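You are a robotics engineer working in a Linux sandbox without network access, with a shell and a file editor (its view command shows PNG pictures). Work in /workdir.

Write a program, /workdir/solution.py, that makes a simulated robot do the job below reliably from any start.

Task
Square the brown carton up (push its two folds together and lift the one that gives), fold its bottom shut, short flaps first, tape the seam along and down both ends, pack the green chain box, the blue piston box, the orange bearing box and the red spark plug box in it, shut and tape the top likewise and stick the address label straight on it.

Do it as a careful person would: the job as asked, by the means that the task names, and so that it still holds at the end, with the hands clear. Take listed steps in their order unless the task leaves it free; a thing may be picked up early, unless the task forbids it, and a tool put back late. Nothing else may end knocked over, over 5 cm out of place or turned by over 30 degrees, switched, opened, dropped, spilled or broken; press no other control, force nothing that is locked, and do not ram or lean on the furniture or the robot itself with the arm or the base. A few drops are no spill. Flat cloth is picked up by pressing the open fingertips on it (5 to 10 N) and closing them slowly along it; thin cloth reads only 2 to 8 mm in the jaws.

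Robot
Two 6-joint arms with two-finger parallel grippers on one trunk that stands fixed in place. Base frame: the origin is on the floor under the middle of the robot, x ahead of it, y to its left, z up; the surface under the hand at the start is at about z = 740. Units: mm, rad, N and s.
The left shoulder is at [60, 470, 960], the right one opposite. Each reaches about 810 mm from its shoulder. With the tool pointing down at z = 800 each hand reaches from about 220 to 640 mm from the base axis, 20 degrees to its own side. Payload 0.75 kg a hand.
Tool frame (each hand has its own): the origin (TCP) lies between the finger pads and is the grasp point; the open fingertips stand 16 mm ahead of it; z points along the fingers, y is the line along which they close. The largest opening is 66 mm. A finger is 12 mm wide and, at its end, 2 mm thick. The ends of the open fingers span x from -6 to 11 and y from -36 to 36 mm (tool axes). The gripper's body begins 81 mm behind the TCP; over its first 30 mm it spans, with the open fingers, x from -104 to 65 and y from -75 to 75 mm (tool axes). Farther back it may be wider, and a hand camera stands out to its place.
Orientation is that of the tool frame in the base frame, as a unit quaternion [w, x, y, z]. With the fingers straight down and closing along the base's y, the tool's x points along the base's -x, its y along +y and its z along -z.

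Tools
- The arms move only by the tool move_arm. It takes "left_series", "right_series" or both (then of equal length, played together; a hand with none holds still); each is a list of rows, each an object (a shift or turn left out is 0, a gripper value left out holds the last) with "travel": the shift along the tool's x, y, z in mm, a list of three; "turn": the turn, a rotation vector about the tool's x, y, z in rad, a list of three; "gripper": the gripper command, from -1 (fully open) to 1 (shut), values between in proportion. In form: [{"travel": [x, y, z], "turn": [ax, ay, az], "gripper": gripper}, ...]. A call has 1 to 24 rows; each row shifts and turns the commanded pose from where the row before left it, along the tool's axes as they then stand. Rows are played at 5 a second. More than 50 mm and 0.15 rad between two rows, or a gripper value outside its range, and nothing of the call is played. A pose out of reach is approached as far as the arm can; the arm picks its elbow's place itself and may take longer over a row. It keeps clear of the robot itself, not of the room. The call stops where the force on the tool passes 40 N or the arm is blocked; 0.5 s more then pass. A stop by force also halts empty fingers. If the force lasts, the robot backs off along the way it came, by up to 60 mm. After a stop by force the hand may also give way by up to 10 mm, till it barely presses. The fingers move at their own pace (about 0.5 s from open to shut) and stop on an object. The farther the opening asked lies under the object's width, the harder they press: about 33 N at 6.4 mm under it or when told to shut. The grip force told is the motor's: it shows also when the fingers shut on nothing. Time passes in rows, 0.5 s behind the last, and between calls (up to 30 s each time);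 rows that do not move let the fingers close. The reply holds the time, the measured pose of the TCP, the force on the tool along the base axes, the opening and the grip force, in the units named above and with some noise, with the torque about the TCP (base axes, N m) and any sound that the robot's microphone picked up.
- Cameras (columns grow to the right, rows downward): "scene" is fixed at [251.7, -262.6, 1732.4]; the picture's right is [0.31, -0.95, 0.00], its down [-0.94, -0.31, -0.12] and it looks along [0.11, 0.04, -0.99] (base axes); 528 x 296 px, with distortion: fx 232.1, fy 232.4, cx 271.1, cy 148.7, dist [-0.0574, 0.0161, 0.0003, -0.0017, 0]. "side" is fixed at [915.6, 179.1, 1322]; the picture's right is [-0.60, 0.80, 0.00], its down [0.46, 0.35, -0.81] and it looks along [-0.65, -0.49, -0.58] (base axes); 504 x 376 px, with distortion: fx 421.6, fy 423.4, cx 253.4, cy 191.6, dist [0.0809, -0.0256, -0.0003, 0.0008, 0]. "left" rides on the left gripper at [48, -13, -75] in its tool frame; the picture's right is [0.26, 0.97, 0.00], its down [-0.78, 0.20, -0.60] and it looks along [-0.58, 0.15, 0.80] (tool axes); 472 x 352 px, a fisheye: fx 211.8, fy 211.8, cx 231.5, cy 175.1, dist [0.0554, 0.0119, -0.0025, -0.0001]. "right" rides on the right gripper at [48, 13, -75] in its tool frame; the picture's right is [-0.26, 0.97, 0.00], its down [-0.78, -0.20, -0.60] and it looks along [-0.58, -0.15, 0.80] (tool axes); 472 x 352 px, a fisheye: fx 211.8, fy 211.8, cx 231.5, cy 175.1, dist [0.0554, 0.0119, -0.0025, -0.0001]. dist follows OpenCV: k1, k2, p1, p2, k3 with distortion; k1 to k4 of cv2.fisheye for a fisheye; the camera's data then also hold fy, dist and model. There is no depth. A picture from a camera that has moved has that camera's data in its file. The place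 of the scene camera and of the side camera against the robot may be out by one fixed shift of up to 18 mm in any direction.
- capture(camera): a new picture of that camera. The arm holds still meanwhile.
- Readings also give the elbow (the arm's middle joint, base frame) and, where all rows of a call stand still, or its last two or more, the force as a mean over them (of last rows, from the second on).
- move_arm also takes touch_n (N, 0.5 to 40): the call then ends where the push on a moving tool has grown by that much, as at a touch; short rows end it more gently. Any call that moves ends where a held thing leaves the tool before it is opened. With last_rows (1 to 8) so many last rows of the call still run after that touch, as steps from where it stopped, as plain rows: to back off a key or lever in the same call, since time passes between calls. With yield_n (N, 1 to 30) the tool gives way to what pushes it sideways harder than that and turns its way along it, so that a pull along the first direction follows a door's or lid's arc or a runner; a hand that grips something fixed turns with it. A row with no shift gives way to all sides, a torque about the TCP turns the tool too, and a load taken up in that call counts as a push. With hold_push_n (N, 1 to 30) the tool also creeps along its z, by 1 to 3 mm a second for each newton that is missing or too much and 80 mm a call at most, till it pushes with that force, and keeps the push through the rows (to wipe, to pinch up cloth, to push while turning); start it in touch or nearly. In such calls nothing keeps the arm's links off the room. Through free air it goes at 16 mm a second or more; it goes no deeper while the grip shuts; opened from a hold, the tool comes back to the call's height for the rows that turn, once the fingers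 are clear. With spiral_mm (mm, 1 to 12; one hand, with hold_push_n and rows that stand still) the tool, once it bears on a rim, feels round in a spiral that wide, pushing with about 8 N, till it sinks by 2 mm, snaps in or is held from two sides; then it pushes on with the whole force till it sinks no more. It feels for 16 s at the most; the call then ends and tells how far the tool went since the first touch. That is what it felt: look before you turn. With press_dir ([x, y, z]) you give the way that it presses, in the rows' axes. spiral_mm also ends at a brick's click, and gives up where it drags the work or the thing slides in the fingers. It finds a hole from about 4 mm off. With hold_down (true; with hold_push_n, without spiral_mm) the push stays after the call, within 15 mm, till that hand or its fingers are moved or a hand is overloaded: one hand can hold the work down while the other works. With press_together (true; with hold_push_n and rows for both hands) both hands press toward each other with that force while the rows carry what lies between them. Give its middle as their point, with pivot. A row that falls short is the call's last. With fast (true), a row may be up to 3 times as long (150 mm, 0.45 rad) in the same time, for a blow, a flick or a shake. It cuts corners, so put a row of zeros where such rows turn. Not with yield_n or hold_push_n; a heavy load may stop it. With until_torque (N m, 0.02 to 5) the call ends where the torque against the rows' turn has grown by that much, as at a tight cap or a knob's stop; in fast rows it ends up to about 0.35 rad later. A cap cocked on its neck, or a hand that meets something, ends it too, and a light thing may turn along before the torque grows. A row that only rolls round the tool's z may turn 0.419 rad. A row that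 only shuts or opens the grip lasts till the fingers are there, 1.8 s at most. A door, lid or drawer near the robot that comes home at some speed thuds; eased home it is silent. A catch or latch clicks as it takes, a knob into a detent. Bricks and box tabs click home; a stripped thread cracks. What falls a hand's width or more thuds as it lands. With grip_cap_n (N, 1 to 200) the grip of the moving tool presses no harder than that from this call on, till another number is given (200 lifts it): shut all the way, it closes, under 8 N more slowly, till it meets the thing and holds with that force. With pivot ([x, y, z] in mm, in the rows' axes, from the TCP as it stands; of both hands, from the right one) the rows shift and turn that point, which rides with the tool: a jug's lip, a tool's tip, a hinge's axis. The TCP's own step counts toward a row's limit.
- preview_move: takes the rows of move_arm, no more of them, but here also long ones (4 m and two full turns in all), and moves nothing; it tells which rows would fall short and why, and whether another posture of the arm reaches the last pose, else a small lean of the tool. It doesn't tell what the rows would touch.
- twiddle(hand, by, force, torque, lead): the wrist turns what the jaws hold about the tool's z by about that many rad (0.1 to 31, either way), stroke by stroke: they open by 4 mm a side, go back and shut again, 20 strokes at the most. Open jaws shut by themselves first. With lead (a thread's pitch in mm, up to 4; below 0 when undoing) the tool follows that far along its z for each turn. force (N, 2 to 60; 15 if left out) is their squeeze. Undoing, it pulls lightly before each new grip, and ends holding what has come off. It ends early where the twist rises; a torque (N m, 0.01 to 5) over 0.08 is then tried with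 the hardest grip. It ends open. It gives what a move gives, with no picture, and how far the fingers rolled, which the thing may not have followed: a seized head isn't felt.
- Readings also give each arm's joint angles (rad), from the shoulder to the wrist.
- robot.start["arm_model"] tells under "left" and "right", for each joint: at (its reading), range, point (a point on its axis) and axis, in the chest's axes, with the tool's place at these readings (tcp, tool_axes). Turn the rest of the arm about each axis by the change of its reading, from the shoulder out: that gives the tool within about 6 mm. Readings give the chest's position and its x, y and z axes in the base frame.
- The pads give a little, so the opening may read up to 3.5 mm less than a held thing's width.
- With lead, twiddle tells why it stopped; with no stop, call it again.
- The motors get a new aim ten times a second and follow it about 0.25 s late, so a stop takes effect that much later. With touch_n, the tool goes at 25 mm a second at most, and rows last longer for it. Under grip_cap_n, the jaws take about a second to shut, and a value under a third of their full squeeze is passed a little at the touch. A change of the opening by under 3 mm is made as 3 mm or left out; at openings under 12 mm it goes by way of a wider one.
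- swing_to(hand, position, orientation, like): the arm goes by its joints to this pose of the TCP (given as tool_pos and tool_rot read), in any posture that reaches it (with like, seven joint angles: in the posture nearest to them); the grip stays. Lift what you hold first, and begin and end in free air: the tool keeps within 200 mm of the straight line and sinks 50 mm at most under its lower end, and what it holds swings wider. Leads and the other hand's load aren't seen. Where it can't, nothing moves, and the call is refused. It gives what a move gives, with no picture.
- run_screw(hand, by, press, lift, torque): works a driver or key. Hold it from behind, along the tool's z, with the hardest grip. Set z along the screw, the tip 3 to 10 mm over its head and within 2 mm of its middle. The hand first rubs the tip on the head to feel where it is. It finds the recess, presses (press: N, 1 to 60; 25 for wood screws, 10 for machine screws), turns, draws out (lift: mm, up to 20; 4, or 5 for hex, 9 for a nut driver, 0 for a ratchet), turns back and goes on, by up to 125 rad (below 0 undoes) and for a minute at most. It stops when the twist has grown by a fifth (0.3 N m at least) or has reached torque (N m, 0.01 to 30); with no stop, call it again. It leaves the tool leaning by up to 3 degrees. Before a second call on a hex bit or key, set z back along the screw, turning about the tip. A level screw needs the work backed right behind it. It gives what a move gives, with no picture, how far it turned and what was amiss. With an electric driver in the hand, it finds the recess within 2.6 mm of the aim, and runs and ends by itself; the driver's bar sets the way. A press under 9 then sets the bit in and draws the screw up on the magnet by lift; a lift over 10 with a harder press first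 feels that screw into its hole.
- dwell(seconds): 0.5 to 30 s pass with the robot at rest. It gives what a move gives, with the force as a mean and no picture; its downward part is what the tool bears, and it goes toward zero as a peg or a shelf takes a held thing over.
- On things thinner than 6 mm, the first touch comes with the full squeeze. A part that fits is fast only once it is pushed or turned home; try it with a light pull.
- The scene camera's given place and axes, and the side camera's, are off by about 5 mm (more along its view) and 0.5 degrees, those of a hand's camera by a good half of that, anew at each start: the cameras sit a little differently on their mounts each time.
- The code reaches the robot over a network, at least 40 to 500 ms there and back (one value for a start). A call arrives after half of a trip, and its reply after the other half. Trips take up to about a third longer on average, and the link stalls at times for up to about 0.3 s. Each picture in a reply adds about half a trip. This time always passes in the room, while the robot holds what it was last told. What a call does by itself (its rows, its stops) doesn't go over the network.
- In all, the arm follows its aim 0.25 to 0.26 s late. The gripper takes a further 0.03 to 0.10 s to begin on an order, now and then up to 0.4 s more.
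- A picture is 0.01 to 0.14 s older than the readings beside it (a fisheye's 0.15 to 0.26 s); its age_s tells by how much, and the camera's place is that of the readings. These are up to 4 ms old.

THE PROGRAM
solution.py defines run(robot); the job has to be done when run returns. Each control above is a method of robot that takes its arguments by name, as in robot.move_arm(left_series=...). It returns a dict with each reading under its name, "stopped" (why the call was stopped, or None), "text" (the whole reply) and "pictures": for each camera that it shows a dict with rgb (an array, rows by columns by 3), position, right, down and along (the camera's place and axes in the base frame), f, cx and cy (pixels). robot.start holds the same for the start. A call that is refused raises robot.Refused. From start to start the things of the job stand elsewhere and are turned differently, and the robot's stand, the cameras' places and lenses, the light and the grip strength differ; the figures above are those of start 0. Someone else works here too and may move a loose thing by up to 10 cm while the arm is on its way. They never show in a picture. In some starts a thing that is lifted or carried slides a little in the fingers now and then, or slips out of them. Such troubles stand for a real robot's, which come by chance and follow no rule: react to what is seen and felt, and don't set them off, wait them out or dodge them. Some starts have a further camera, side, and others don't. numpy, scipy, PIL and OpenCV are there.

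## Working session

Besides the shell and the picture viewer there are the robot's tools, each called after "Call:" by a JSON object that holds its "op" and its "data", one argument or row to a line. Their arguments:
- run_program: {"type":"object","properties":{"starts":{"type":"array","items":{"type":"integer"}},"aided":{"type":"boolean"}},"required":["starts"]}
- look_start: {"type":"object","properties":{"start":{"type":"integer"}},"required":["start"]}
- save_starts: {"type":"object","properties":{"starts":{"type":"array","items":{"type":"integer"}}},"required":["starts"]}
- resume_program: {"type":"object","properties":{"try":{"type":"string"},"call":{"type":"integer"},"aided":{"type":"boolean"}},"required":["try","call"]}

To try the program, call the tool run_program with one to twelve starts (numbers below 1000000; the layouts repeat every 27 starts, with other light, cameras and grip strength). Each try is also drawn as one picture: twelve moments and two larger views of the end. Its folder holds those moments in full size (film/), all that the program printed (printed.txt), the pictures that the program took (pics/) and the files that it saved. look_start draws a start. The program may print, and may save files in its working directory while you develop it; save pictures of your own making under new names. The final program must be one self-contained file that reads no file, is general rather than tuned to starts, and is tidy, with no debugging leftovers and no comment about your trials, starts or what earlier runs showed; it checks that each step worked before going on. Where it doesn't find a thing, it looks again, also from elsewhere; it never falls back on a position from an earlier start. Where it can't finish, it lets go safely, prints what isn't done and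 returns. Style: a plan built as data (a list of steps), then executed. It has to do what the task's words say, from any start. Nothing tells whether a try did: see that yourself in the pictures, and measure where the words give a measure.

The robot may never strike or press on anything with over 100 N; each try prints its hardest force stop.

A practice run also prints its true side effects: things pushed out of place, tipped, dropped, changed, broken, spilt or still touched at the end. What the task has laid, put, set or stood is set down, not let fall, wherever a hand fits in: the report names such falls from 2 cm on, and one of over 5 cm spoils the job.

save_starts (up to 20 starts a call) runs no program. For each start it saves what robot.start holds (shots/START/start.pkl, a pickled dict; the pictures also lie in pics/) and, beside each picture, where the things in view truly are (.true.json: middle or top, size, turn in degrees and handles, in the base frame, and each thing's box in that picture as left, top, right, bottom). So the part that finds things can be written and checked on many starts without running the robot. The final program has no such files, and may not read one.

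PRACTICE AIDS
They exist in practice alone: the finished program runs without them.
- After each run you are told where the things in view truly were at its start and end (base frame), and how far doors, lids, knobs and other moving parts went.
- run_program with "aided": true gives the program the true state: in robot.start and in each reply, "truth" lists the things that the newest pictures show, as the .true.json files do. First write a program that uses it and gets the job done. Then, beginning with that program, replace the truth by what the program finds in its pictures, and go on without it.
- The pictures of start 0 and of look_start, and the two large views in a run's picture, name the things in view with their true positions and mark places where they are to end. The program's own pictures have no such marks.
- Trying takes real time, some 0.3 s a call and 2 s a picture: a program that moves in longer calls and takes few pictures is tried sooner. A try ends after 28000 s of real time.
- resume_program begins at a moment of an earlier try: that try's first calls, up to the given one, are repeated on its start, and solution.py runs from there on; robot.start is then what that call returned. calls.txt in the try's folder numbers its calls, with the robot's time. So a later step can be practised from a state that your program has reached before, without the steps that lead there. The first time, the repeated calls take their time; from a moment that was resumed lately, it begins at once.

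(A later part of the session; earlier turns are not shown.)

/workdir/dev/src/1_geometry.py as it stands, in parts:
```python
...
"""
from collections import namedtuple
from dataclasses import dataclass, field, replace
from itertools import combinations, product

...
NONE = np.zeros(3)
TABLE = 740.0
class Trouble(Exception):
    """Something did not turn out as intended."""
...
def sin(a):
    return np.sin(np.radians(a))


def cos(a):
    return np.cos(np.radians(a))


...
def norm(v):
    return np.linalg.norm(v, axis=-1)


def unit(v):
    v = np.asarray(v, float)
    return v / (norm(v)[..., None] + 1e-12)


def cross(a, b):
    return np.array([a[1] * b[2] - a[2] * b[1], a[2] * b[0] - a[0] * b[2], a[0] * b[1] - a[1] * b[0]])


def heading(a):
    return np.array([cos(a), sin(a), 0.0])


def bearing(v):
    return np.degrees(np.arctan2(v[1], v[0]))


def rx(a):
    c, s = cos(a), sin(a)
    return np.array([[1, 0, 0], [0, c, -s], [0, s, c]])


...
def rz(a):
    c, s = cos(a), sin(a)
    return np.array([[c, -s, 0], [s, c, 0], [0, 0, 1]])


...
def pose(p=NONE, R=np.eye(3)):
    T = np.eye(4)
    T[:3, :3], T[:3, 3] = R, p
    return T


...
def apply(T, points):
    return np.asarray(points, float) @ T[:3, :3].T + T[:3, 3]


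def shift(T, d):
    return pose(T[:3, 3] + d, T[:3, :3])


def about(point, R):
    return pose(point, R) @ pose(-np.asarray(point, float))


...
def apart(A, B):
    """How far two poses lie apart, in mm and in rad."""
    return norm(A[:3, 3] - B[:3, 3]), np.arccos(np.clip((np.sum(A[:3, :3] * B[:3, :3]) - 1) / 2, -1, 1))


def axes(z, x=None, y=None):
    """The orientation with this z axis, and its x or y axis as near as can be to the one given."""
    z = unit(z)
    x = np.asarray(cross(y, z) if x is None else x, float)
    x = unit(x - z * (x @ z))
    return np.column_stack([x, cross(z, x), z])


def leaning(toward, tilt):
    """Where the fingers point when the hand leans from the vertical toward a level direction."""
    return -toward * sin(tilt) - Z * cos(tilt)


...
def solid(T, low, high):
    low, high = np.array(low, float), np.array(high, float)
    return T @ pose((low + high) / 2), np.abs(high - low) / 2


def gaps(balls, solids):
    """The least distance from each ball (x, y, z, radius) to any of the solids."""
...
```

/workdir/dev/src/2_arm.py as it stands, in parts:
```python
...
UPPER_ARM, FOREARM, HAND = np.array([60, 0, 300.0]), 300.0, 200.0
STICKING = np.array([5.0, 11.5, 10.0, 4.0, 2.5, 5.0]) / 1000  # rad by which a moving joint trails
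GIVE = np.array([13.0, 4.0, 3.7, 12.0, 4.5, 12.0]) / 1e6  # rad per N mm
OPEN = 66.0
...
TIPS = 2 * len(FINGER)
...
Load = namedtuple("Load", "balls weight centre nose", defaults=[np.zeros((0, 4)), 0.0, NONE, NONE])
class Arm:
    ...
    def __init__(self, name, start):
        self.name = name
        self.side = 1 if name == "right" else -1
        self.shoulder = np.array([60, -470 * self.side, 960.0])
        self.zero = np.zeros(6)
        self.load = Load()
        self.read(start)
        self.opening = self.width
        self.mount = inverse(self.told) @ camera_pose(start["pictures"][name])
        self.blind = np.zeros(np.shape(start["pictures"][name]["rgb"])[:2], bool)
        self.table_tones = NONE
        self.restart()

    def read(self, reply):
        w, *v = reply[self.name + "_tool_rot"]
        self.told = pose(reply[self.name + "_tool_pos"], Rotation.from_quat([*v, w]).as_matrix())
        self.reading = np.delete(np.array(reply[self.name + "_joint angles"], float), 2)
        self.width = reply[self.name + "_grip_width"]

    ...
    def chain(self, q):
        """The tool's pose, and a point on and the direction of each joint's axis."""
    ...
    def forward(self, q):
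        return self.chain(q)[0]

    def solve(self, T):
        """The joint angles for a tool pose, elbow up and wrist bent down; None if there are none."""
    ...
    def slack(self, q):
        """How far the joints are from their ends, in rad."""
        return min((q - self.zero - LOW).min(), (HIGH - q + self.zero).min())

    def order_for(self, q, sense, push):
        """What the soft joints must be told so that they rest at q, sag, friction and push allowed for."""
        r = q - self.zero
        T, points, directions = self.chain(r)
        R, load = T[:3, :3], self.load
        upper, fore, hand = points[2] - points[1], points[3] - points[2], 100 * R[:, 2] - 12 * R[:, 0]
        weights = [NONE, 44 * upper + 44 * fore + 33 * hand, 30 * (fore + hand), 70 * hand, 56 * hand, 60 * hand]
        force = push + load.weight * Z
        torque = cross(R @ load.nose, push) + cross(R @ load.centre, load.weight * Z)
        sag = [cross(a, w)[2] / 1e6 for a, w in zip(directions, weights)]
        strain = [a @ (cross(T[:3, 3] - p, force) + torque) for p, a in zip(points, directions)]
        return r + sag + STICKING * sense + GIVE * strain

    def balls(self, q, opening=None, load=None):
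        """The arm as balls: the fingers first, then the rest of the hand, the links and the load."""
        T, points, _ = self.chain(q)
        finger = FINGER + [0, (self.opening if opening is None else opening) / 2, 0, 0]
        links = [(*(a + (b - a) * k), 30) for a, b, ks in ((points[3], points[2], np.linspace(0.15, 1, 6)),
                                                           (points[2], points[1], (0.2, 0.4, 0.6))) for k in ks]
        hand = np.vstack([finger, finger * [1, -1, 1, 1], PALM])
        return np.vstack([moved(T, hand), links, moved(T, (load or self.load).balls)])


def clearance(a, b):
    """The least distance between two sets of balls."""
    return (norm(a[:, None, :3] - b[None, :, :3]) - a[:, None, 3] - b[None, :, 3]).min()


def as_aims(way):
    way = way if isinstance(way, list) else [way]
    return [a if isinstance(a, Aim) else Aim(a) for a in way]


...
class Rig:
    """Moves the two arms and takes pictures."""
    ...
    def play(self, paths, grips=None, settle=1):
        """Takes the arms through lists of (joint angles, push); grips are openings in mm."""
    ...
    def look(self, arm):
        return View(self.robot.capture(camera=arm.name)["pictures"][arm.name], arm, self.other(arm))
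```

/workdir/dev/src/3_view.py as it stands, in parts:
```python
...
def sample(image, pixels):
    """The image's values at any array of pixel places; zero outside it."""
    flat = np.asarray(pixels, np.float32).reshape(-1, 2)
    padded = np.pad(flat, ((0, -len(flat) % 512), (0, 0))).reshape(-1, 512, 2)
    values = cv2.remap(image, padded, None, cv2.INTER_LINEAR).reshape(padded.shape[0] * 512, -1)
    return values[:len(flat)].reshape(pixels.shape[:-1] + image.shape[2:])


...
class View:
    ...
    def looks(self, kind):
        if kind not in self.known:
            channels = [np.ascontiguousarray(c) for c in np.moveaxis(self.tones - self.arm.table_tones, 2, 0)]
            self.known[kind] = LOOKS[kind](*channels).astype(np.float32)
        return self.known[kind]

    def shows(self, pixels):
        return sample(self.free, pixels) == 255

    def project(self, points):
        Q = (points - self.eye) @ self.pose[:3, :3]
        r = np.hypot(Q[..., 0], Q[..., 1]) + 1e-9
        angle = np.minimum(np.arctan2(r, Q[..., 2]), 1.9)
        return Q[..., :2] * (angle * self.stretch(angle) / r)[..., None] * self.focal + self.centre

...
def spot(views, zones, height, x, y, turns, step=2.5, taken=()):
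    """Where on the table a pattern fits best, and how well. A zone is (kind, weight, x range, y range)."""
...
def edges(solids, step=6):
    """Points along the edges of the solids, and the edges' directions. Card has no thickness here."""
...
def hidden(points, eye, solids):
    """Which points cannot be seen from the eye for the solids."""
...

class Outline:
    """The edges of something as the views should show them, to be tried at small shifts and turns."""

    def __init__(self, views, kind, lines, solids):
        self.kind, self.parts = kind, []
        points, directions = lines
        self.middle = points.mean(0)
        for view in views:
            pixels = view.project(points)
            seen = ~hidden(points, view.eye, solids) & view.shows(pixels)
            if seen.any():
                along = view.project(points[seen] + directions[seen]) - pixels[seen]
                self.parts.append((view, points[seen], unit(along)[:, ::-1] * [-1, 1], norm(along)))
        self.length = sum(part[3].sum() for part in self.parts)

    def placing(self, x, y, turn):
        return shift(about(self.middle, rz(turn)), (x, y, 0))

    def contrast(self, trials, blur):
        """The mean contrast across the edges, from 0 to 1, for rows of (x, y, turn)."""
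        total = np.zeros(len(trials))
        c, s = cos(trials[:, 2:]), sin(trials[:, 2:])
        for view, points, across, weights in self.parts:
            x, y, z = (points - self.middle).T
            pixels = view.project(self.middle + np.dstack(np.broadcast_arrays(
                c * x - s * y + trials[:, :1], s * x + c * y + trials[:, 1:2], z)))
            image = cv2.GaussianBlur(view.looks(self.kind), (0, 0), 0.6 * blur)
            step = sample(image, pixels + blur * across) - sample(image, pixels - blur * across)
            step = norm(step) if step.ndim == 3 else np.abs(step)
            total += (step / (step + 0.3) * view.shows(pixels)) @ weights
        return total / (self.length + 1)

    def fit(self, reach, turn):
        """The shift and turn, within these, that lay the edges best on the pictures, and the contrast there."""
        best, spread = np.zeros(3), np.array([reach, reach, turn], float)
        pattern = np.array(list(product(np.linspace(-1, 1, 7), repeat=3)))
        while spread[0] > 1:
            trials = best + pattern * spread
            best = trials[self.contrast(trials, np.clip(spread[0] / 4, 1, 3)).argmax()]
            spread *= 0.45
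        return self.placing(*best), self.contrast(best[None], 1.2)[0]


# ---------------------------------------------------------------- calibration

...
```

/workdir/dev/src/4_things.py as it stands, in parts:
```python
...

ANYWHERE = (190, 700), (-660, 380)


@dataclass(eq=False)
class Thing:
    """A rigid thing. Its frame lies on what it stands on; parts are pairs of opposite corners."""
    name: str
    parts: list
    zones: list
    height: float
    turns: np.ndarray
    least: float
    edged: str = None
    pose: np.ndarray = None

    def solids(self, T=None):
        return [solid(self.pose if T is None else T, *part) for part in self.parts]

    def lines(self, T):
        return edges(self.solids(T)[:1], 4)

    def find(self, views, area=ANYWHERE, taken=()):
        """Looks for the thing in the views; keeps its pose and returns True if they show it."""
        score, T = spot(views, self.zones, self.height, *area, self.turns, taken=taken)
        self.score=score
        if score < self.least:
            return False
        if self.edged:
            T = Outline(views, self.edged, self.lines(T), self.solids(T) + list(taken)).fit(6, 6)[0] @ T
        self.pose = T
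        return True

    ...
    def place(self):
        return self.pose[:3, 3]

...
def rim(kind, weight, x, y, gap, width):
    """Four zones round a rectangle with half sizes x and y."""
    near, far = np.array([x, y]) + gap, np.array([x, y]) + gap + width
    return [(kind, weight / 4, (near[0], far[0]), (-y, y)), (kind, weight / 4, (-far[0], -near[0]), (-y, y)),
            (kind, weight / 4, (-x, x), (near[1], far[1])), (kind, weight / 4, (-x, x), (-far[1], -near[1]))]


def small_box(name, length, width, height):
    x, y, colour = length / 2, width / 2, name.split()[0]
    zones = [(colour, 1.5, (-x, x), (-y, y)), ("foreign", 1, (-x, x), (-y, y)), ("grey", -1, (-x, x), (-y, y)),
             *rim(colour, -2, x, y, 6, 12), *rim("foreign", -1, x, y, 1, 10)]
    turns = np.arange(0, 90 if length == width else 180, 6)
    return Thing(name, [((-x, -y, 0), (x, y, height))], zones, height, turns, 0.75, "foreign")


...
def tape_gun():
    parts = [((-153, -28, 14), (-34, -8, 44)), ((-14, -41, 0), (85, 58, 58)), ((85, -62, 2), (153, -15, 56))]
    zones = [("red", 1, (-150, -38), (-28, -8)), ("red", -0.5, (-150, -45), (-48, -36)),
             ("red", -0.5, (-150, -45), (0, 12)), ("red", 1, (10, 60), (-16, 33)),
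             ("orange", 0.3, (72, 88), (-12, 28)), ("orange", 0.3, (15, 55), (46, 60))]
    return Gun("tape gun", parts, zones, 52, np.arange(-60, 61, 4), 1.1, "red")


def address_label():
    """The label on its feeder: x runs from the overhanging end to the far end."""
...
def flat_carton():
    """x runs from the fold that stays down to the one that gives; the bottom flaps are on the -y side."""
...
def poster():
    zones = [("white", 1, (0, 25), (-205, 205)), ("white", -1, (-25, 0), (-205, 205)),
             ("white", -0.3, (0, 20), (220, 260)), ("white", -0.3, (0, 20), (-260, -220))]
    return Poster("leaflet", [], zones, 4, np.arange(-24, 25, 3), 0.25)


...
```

```bash
cd /workdir/dev && python3 - <<'E'
import re
p='src/2_arm.py'; s=open(p).read()
s=s.replace('''        self.load = Load()
        self.read(start)
''','''        self.load = Load()
        self.softness, self.lessons = np.array([0.35, 0.7]), [(0.01, 0, 0.0035), (0, 0.01, 0.007)]
        self.read(start)
''')
a=s.index('    def order_for'); b=s.index('    def balls(')
s=s[:a]+'''    def yielding(self, q, sense, push):
        """By how much the joints fall short of their order at q: by sag, by friction, and under load and push."""
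        T, points, directions = self.chain(q)
        R, load = T[:3, :3], self.load
        upper, fore, hand = points[2] - points[1], points[3] - points[2], 100 * R[:, 2] - 12 * R[:, 0]
        weights = [NONE, 44 * upper + 44 * fore + 33 * hand, 30 * (fore + hand), 70 * hand, 56 * hand, 60 * hand]
        force = push + load.weight * Z
        torque = cross(R @ load.nose, push) + cross(R @ load.centre, load.weight * Z)
        sag = [cross(a, w)[2] / 1e6 for a, w in zip(directions, weights)]
        strain = [a @ (cross(T[:3, 3] - p, force) + torque) for p, a in zip(points, directions)]
        return np.array([sag, STICKING * sense, GIVE * strain])

    def order_for(self, q, sense, push):
        """What the soft joints must be told so that they come to rest at q."""
        return q - self.zero + [*self.softness, 1] @ self.yielding(q, sense, push)

    def learn(self):
        """Fits this arm's sag and friction anew, after a move through free air."""
        sag, friction, strain = self.yielding(self.aim, self.sense, self.push)
        self.lessons += list(zip(sag, friction, self.order - self.reading - strain))[:3]
        table = np.array(self.lessons)
        self.softness = np.linalg.lstsq(table[:, :2], table[:, 2], rcond=None)[0].clip(0, 1.3)

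'''+s[b:]
open(p,'w').write(s)

p='src/3_view.py'; s=open(p).read()
a=s.index('class Outline'); b=s.index('# ---------------------------------------------------------------- calibration')
s=s[:a]+'''class Outline:
    """The edges of something as the views should show them, to be tried at small shifts and turns."""

    def __init__(self, views, kind, lines, solids):
        self.kind, self.parts = kind, []
        points, directions = lines
        self.middle = points.mean(0)
        for view in views:
            pixels = view.project(points)
            seen = ~hidden(points, view.eye, solids) & view.shows(pixels)
            if seen.any():
                along = view.project(points[seen] + directions[seen]) - pixels[seen]
                self.parts.append((view, points[seen], unit(along)[:, ::-1] * [-1, 1], norm(along)))
        self.length = sum(part[3].sum() for part in self.parts)

    def placing(self, x, y, turn):
        return shift(about(self.middle, rz(turn)), (x, y, 0))

    def contrast(self, placings, blur):
        """The mean contrast across the edges, from 0 to 1, for each of the placings."""
        total, placings = np.zeros(len(placings)), np.array(placings)
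        for view, points, across, weights in self.parts:
            pixels = view.project(points @ placings[:, :3, :3].transpose(0, 2, 1) + placings[:, None, :3, 3])
            image = cv2.GaussianBlur(view.looks(self.kind), (0, 0), 0.6 * blur)
            step = sample(image, pixels + blur * across) - sample(image, pixels - blur * across)
            step = norm(step) if step.ndim == 3 else np.abs(step)
            total += (step / (step + 0.3) * view.shows(pixels)) @ weights
        return total / (self.length + 1)

    def fit(self, spread, placing=None):
        """The placing, within a spread of its three figures, that lays the edges best on the pictures."""
        best, spread, placing = np.zeros(3), np.array(spread, float), placing or self.placing
        pattern = np.array(list(product(np.linspace(-1, 1, 7), repeat=3)))
        while spread[0] > 1:
            trials = best + pattern * spread
            best = trials[self.contrast([placing(*t) for t in trials], np.clip(spread[0] / 4, 1, 3)).argmax()]
            spread *= 0.45
        return placing(*best), self.contrast([placing(*best)], 1.2)[0]


'''+s[b:]
open(p,'w').write(s)

p='src/4_things.py'; s=open(p).read()
s=s.replace(".fit(6, 6)[0]",".fit((6, 6, 6))[0]")
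s=s.replace('''ANYWHERE = (190, 700), (-660, 380)

''','''ANYWHERE = (190, 700), (-660, 380)

''')
s=s.replace('''    edged: str = None
    pose: np.ndarray = None
''','''    edged: str = None
    haunt: tuple = ANYWHERE
    pose: np.ndarray = None
''')
s=s.replace('''    def find(self, views, area=ANYWHERE, taken=()):
        """Looks for the thing in the views; keeps its pose and returns True if they show it."""
        score, T = spot(views, self.zones, self.height, *area, self.turns, taken=taken)
''','''    def find(self, views, reach=None, taken=()):
        """Looks for the thing, within reach of its last place if that is given; tells whether the views show it."""
        area = [(c - reach, c + reach) for c in self.place[:2]] if reach else self.haunt
        score, T = spot(views, self.zones, self.height, *area, self.turns, taken=taken)
''')
s=s.replace('''zones, height, turns, 0.75, "foreign")''','''zones, height, turns, 0.6, "foreign", ((190, 700), (-300, 400)))''')
s=s.replace('''np.arange(-24, 25, 3), 0.25)''','''np.arange(-24, 25, 3), 0.25, haunt=((520, 800), (-350, 100)))''')
open(p,'w').write(s)
E
cat > src/5_carton.py <<'E'
# ---------------------------------------------------------------- the carton

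LONG, SHORT, WALL, FLAP = 203.0, 144.0, 101.0, 70.0
ON_FLAPS, ON_BOTTOM = 168.0, 100.0  # height of the upper hinges while it stands on its top flaps, or upright


@dataclass(frozen=True, eq=False)
class Carton:
    """The opened carton. Its frame lies under its middle, x along the long walls; flap angles count inward."""
    pose: np.ndarray
    shear: float = 90.0
    rim: float = ON_FLAPS
    short: float = 0.0
    long: float = 0.0

    def hinges(self):
        """The frames of the upper hinges of the -y, +x, +y and -x walls, each with y pointing inward."""
        across = heading(self.shear) * SHORT / 2
        walls = [(-across, 0, 4), (X * LONG / 2, self.shear, 0),
                 (across, 180, 4), (-X * LONG / 2, 180 + self.shear, 0)]
        return [self.pose @ pose(middle + (self.rim + rise) * Z, rz(turn)) for middle, turn, rise in walls]

    def solids(self):
        parts = []
        for hinge, half, angle in zip(self.hinges(), [LONG / 2, SHORT / 2] * 2, [self.long, self.short] * 2):
            parts += [solid(hinge, (-half, -1.5, -self.rim), (half, 1.5, 0)),
                      solid(hinge @ pose(R=rx(-angle)), (3 - half, -1.5, 0), (half - 3, 1.5, FLAP))]
        return parts

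    def point(self, x, y, z):
        """A point given in the carton's axes, its height counted from the rim."""
        return apply(self.pose, (x, y, self.rim + z))

    @property
    def along(self):
        return self.pose[:3, 0]

    @property
    def across(self):
        return self.pose[:3, 1]

    def varied(self, **values):
        """The carton in each combination of these figures."""
        return [replace(self, **dict(zip(values, row))) for row in product(*values.values())]


def on_table(x, y, turn):
    return pose((x, y, TABLE), rz(turn))


def lying(flat, shear):
    """The carton on its side, opened from the flat one's pose to this angle."""
    middle = (SHORT / 2 * cos(shear), FLAP + WALL / 2, 2 + SHORT / 2 * sin(shear))
    return Carton(flat @ pose(middle, rx(90)), shear)


def likeliest(views, cartons, reach, turn):
    """Of these cartons, each shifted and turned a little, the one whose edges the views show best."""
    fits = []
    for carton in cartons:
        outline = Outline(views, "shade", edges(carton.solids(), 8), carton.solids())
        placing, contrast = outline.fit((reach, reach, turn))
        fits.append((replace(carton, pose=placing @ carton.pose), contrast))
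    return max(fits, key=lambda fit: fit[1])


E
cat > src/6_room.py <<'E'
# ---------------------------------------------------------------- getting about in the room

FIXTURES = [solid(pose(), (-100, -900, 0), (1100, 900, TABLE)), solid(pose(), (-400, -700, 0), (170, 700, 835))]
REACH = norm(UPPER_ARM) + FOREARM


def overlook(x, y, z, toward, tilt):
    """A tool pose whose camera looks in a level direction, the fingers tilted that way from the vertical."""
    return pose((x, y, z), axes(leaning(heading(toward), -tilt), x=-heading(toward)))


def back(T, distance):
    return shift(T, -distance * T[:3, 2])


def ease(arm, way, solids, opening=None, load=None):
    """The least room that an arm has to spare along a way, in mm. The fingers may touch things."""
    least, last = 99.0, None
    for aim in as_aims(way):
        q = arm.solve(aim.pose)
        if q is None or (last is not None and np.abs(q - last).max() > 1.7):
            return -99.0
        reserve = REACH - norm(back(aim.pose, HAND)[:3, 3] - arm.shoulder)
        strain = np.abs(arm.yielding(q, 0, aim.push)[2, 0]) if aim.push.any() else 0
        room = gaps(arm.balls(q, opening, load)[TIPS:], solids).min()
        least, last = min(least, reserve, 150 * arm.slack(q), room, 1000 * (0.145 - strain)), q
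        if least < -20:
            break
    return least


def best(options, rate, enough=12, what="move"):
    """The first option that is rated high enough, else the best one, if that will do at all."""
    rated = []
    for option in options:
        rated.append((rate(option), option))
        if rated[-1][0] >= enough:
            return option
    rating, option = max(rated, key=lambda pair: pair[0], default=(-99, None))
    if rating < 0:
        raise Trouble("there is no room or reach to " + what)
    return option


def spaced(arm, corners):
    """Joint angles along a chain of straight legs, one for each row, slowing down at the end."""
    path = corners[:1]
    for a, b in zip(corners, corners[1:]):
        far, turn = apart(arm.forward(a), arm.forward(b))
        rows = int(max(np.abs(b - a).max() / 0.13, far / 38, turn / 0.125)) + 1
        path += [a + (b - a) * k for k in np.arange(1, rows + 1) / rows]
    return path[:-1] + [path[-2] + (path[-1] - path[-2]) * k for k in (0.6, 0.9, 1)]


def routes(arm, q, solids):
    """Ways to the joint angles q that keep off the solids, with the arm's balls along them; short ones first."""
    def detours(start):
        T = arm.forward(start)
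        home = unit((arm.shoulder - T[:3, 3]) * [1, 1, 0])
        offsets = [60 * Z, -60 * T[:3, 2], 130 * Z + 30 * home, 60 * Z + 120 * home, 220 * Z + 110 * home]
        vias = [arm.solve(shift(T, offset)) for offset in offsets]
        return [[]] + [[via] for via in vias if via is not None and np.abs(via - start).max() < 1.5]

    def length(corners):
        return sum(np.abs(b - a) @ [3, 3, 2, 1, 1, 0.5] + 0.2 for a, b in zip(corners, corners[1:]))

    rest = arm.solve(overlook(330, -330 * arm.side, 1090, 0, 0))
    plans = [[arm.aim, *out, *middle, *into, q]
             for out, middle, into in product(detours(arm.aim), ([], [rest]), detours(q))]
    margin = np.minimum(np.minimum(gaps(arm.balls(arm.aim), solids), gaps(arm.balls(q), solids)), 28) - 3
    for corners in sorted(plans, key=length):
        path = spaced(arm, corners)
        balls = np.array([arm.balls(step) for step in path])
        if (gaps(balls, solids) >= margin).all():
            yield path, balls


def timed(found, waits):
    """The arms' routes brought to one length, each after its wait."""
    length = max(waits[arm] + len(path) for arm, (path, _) in found.items())
    rows = {arm: (np.arange(length) - waits[arm]).clip(0, len(path) - 1) for arm, (path, _) in found.items()}
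    return {arm: ([path[i] for i in rows[arm]], balls[rows[arm]]) for arm, (path, balls) in found.items()}


def passage(rig, goals, solids):
    """Paths for the arms to their goals that keep off the solids and off each other; None if there are none."""
    ends = [[arm.balls(q) for q in (arm.aim, goals.get(arm, arm.aim))] for arm in rig.arms]
    margin = min(clearance(ends[0][0], ends[1][0]), clearance(ends[0][1], ends[1][1]), 28) - 3
    makers = [routes(arm, goals[arm], solids) if arm in goals else iter([([arm.aim], arm.balls(arm.aim)[None])])
              for arm in rig.arms]
    known, tried = [[], []], set()
    for count in (1, 2, 5, 14):
        for found, maker in zip(known, makers):
            found += islice(maker, count - len(found))
        for i, j in sorted(set(product(*(range(len(found)) for found in known))) - tried, key=sum):
            tried.add((i, j))
            found = {rig.left: known[0][i], rig.right: known[1][j]}
            for first in [None, *(rig.arms if len(goals) > 1 else ())]:
                waits = {arm: len(found[first][0]) if first and arm is not first else 0 for arm in rig.arms}
                both = timed(found, waits)
                if all(clearance(a, b) >= margin for a, b in zip(both[rig.left][1], both[rig.right][1])):
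                    return {arm: [(q, NONE) for q in both[arm][0][1:]] for arm in goals}
    return None


def viewpoints(arm, point, distance, toward=None):
    """Tool poses from which the hand's camera sees a point well, the handiest first."""
    home = bearing(arm.shoulder - point) if toward is None else toward
    options = []
    for tilt, swing, roll in product((15, 28, 40, 52), (0, -35, 35), range(0, 360, 45)):
        R = axes(leaning(heading(home + swing), tilt), x=heading(home + roll))
        T = pose(point - R @ [-20, 0, distance], R)
        q = arm.solve(T)
        if q is not None:
            options.append((abs(tilt - 28) / 10 + abs(swing) / 35 + np.abs(q - arm.aim)[3:].sum(), T))
    return [T for _, T in sorted(options, key=lambda option: option[0])]


SURVEY = [((380, 300, 1000, 0, -20), (380, -420, 1010, 0, -20)),
          ((400, 130, 980, 50, -15), (420, -300, 980, -60, -15)),
          ((320, 20, 980, -55, 0), (330, -450, 960, 20, 15)),
          ((300, 150, 990, -20, -15), (300, -230, 990, 20, -15)),
          ((350, 330, 970, -70, 10), (320, -60, 970, 55, 0)),
          ((460, 200, 990, -130, -5), (460, -220, 990, 130, -5))]


class Bench:
    """The robot, and what it knows of the things on the table."""

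    def __init__(self, robot):
        self.rig = Rig(robot)
        self.left, self.right = self.arms = self.rig.arms
        self.move, self.grip = self.rig.move, self.rig.grip
        self.gun, self.label, self.flat, self.leaflet = tape_gun(), address_label(), flat_carton(), poster()
        self.boxes = {name: small_box(name, *size) for name, size in BOXES.items()}
        self.loose = [self.gun, self.label, self.flat, *self.boxes.values()]
        self.carton = self.edge = self.station = None
        self.held = {}

    def things(self, *but):
        """The solids of the things that lie on the table."""
        things = [t for t in (*self.loose, self.leaflet) if t.pose is not None and t not in (*but, *self.held.values())]
        return [part for thing in things for part in thing.solids()]

    def solids(self, *but):
        carton = self.carton.solids() if self.carton and self.carton not in but else []
        return FIXTURES + self.things(*but) + carton

    def travel(self, poses, opening=None, but=()):
        """Brings the tools to these poses through free air."""
        goals = {arm: arm.solve(as_aims(T)[0].pose) for arm, T in poses.items()}
        if any(q is None for q in goals.values()):
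            raise Trouble("a pose is out of reach")
        grips = {} if opening is None else dict.fromkeys(poses, opening)
        for arm in grips:
            arm.opening = opening
        paths = passage(self.rig, goals, self.solids(*but))
        if paths is None and len(goals) == 1:
            other = self.rig.other(*goals)
            if other not in self.held and not other.push.any():
                paths = passage(self.rig, {**goals, other: other.solve(self.resting(other))}, self.solids(*but))
        if paths is None:
            raise Trouble("there is no free way for the arm")
        self.rig.play(paths, grips)
        for arm in paths:
            if not arm.load.weight:
                arm.learn()

    def resting(self, arm):
        return overlook(320, -330 * arm.side, 1040, 0, 0)

    def rest(self, *arms):
        self.travel({arm: self.resting(arm) for arm in arms}, OPEN)

    def observe(self, point, arms, distance=170, toward=None):
        """Pictures of a point, one from each of these hands."""
        poses, solids = {}, self.solids()
        for arm in arms:
            other = self.rig.other(arm)
            busy = other in poses or other in self.held or other.push.any()
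            beside = other.balls(other.solve(poses[other]) if other in poses else other.aim)

            def rate(T):
                room = min(ease(arm, T, solids, OPEN), gaps(arm.balls(arm.solve(T), OPEN), solids).min() - 15)
                return min(room, clearance(arm.balls(arm.solve(T), OPEN), beside) - 25) if busy else room
            options = (T for far in (0, 70, 150) for T in viewpoints(arm, point, distance + far, toward))
            poses[arm] = best(options, rate, what="look")
        self.travel(poses, OPEN)
        return [self.rig.look(arm) for arm in arms]

    def sweep(self, rise=0):
        """Pictures of the whole table."""
        views = []
        for pair in SURVEY:
            self.travel({arm: shift(overlook(*entry), rise * Z) for arm, entry in zip(self.arms, pair)}, OPEN)
            views += [self.rig.look(arm) for arm in self.arms]
        return views

    def taken(self, thing):
        """The solids of the other things, where this one cannot be."""
        return self.solids(thing, self.flat)[len(FIXTURES):]

    def search(self, thing):
        """Finds a thing that is not where it was: from two sides near there, then all over the table."""
        arm = min(self.arms, key=lambda a: norm(a.shoulder - thing.place))
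        home = bearing(arm.shoulder - thing.place)
        views = [view for turn in (-50, 50) for view in self.observe(thing.place, [arm], 230, home + turn)]
        if not thing.find(views, 170, self.taken(thing)):
            if not thing.find(self.sweep(40), taken=self.taken(thing)):
                raise Trouble("the %s is not to be seen" % thing.name)

    def confirm(self, thing, views):
        """Finds a thing anew in fresh pictures; tells whether it still lies where it was thought to."""
        old = thing.pose
        if not thing.find(views, 15, self.taken(thing)):
            self.search(thing)
            return False
        return norm(thing.place - old[:3, 3]) < 12

    def locate(self, cartons, reach=20, turn=6, arms=None):
        """Looks at the carton, and takes the one among these that fits the pictures best."""
        self.carton = cartons[len(cartons) // 2]
        middle = np.mean([hinge[:3, 3] for hinge in self.carton.hinges()], 0)
        views = self.observe(middle, arms or self.arms[::-1], 190)
        self.carton, contrast = likeliest(views, cartons, reach, turn)
        return views


E
sed -i 's/from itertools import combinations, product/from itertools import combinations, islice, product/; s/^from collections import namedtuple/import heapq\nfrom collections import namedtuple/' src/1_geometry.py
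cat >> src/4_things.py <<'E'

BOXES = {"green chain box": (90, 50, 22), "blue piston box": (54, 54, 42),
         "orange bearing box": (46, 46, 20), "red spark plug box": (85, 24, 24)}


E
tail -22 src/4_things.py
```

```text
    def solids(self, T=None):
        return [solid(self.pose @ pose(R=ry(18)), (0, -212, 0), (100, 212, 290))]


def poster():
    zones = [("white", 1, (0, 25), (-205, 205)), ("white", -1, (-25, 0), (-205, 205)),
             ("white", -0.3, (0, 20), (220, 260)), ("white", -0.3, (0, 20), (-260, -220))]
    return Poster("leaflet", [], zones, 4, np.arange(-24, 25, 3), 0.25, haunt=((520, 800), (-350, 100)))


def table_edge(views):
    grid = level_grid((150, 460), (-560, 240), TABLE, 3)
    foreign = np.median(from_above(views, ["foreign"], grid)["foreign"], 1)
    return grid[np.argmax(np.cumsum(foreign - 0.5)), 0, 0]



BOXES = {"green chain box": (90, 50, 22), "blue piston box": (54, 54, 42),
         "orange bearing box": (46, 46, 20), "red spark plug box": (85, 24, 24)}
```

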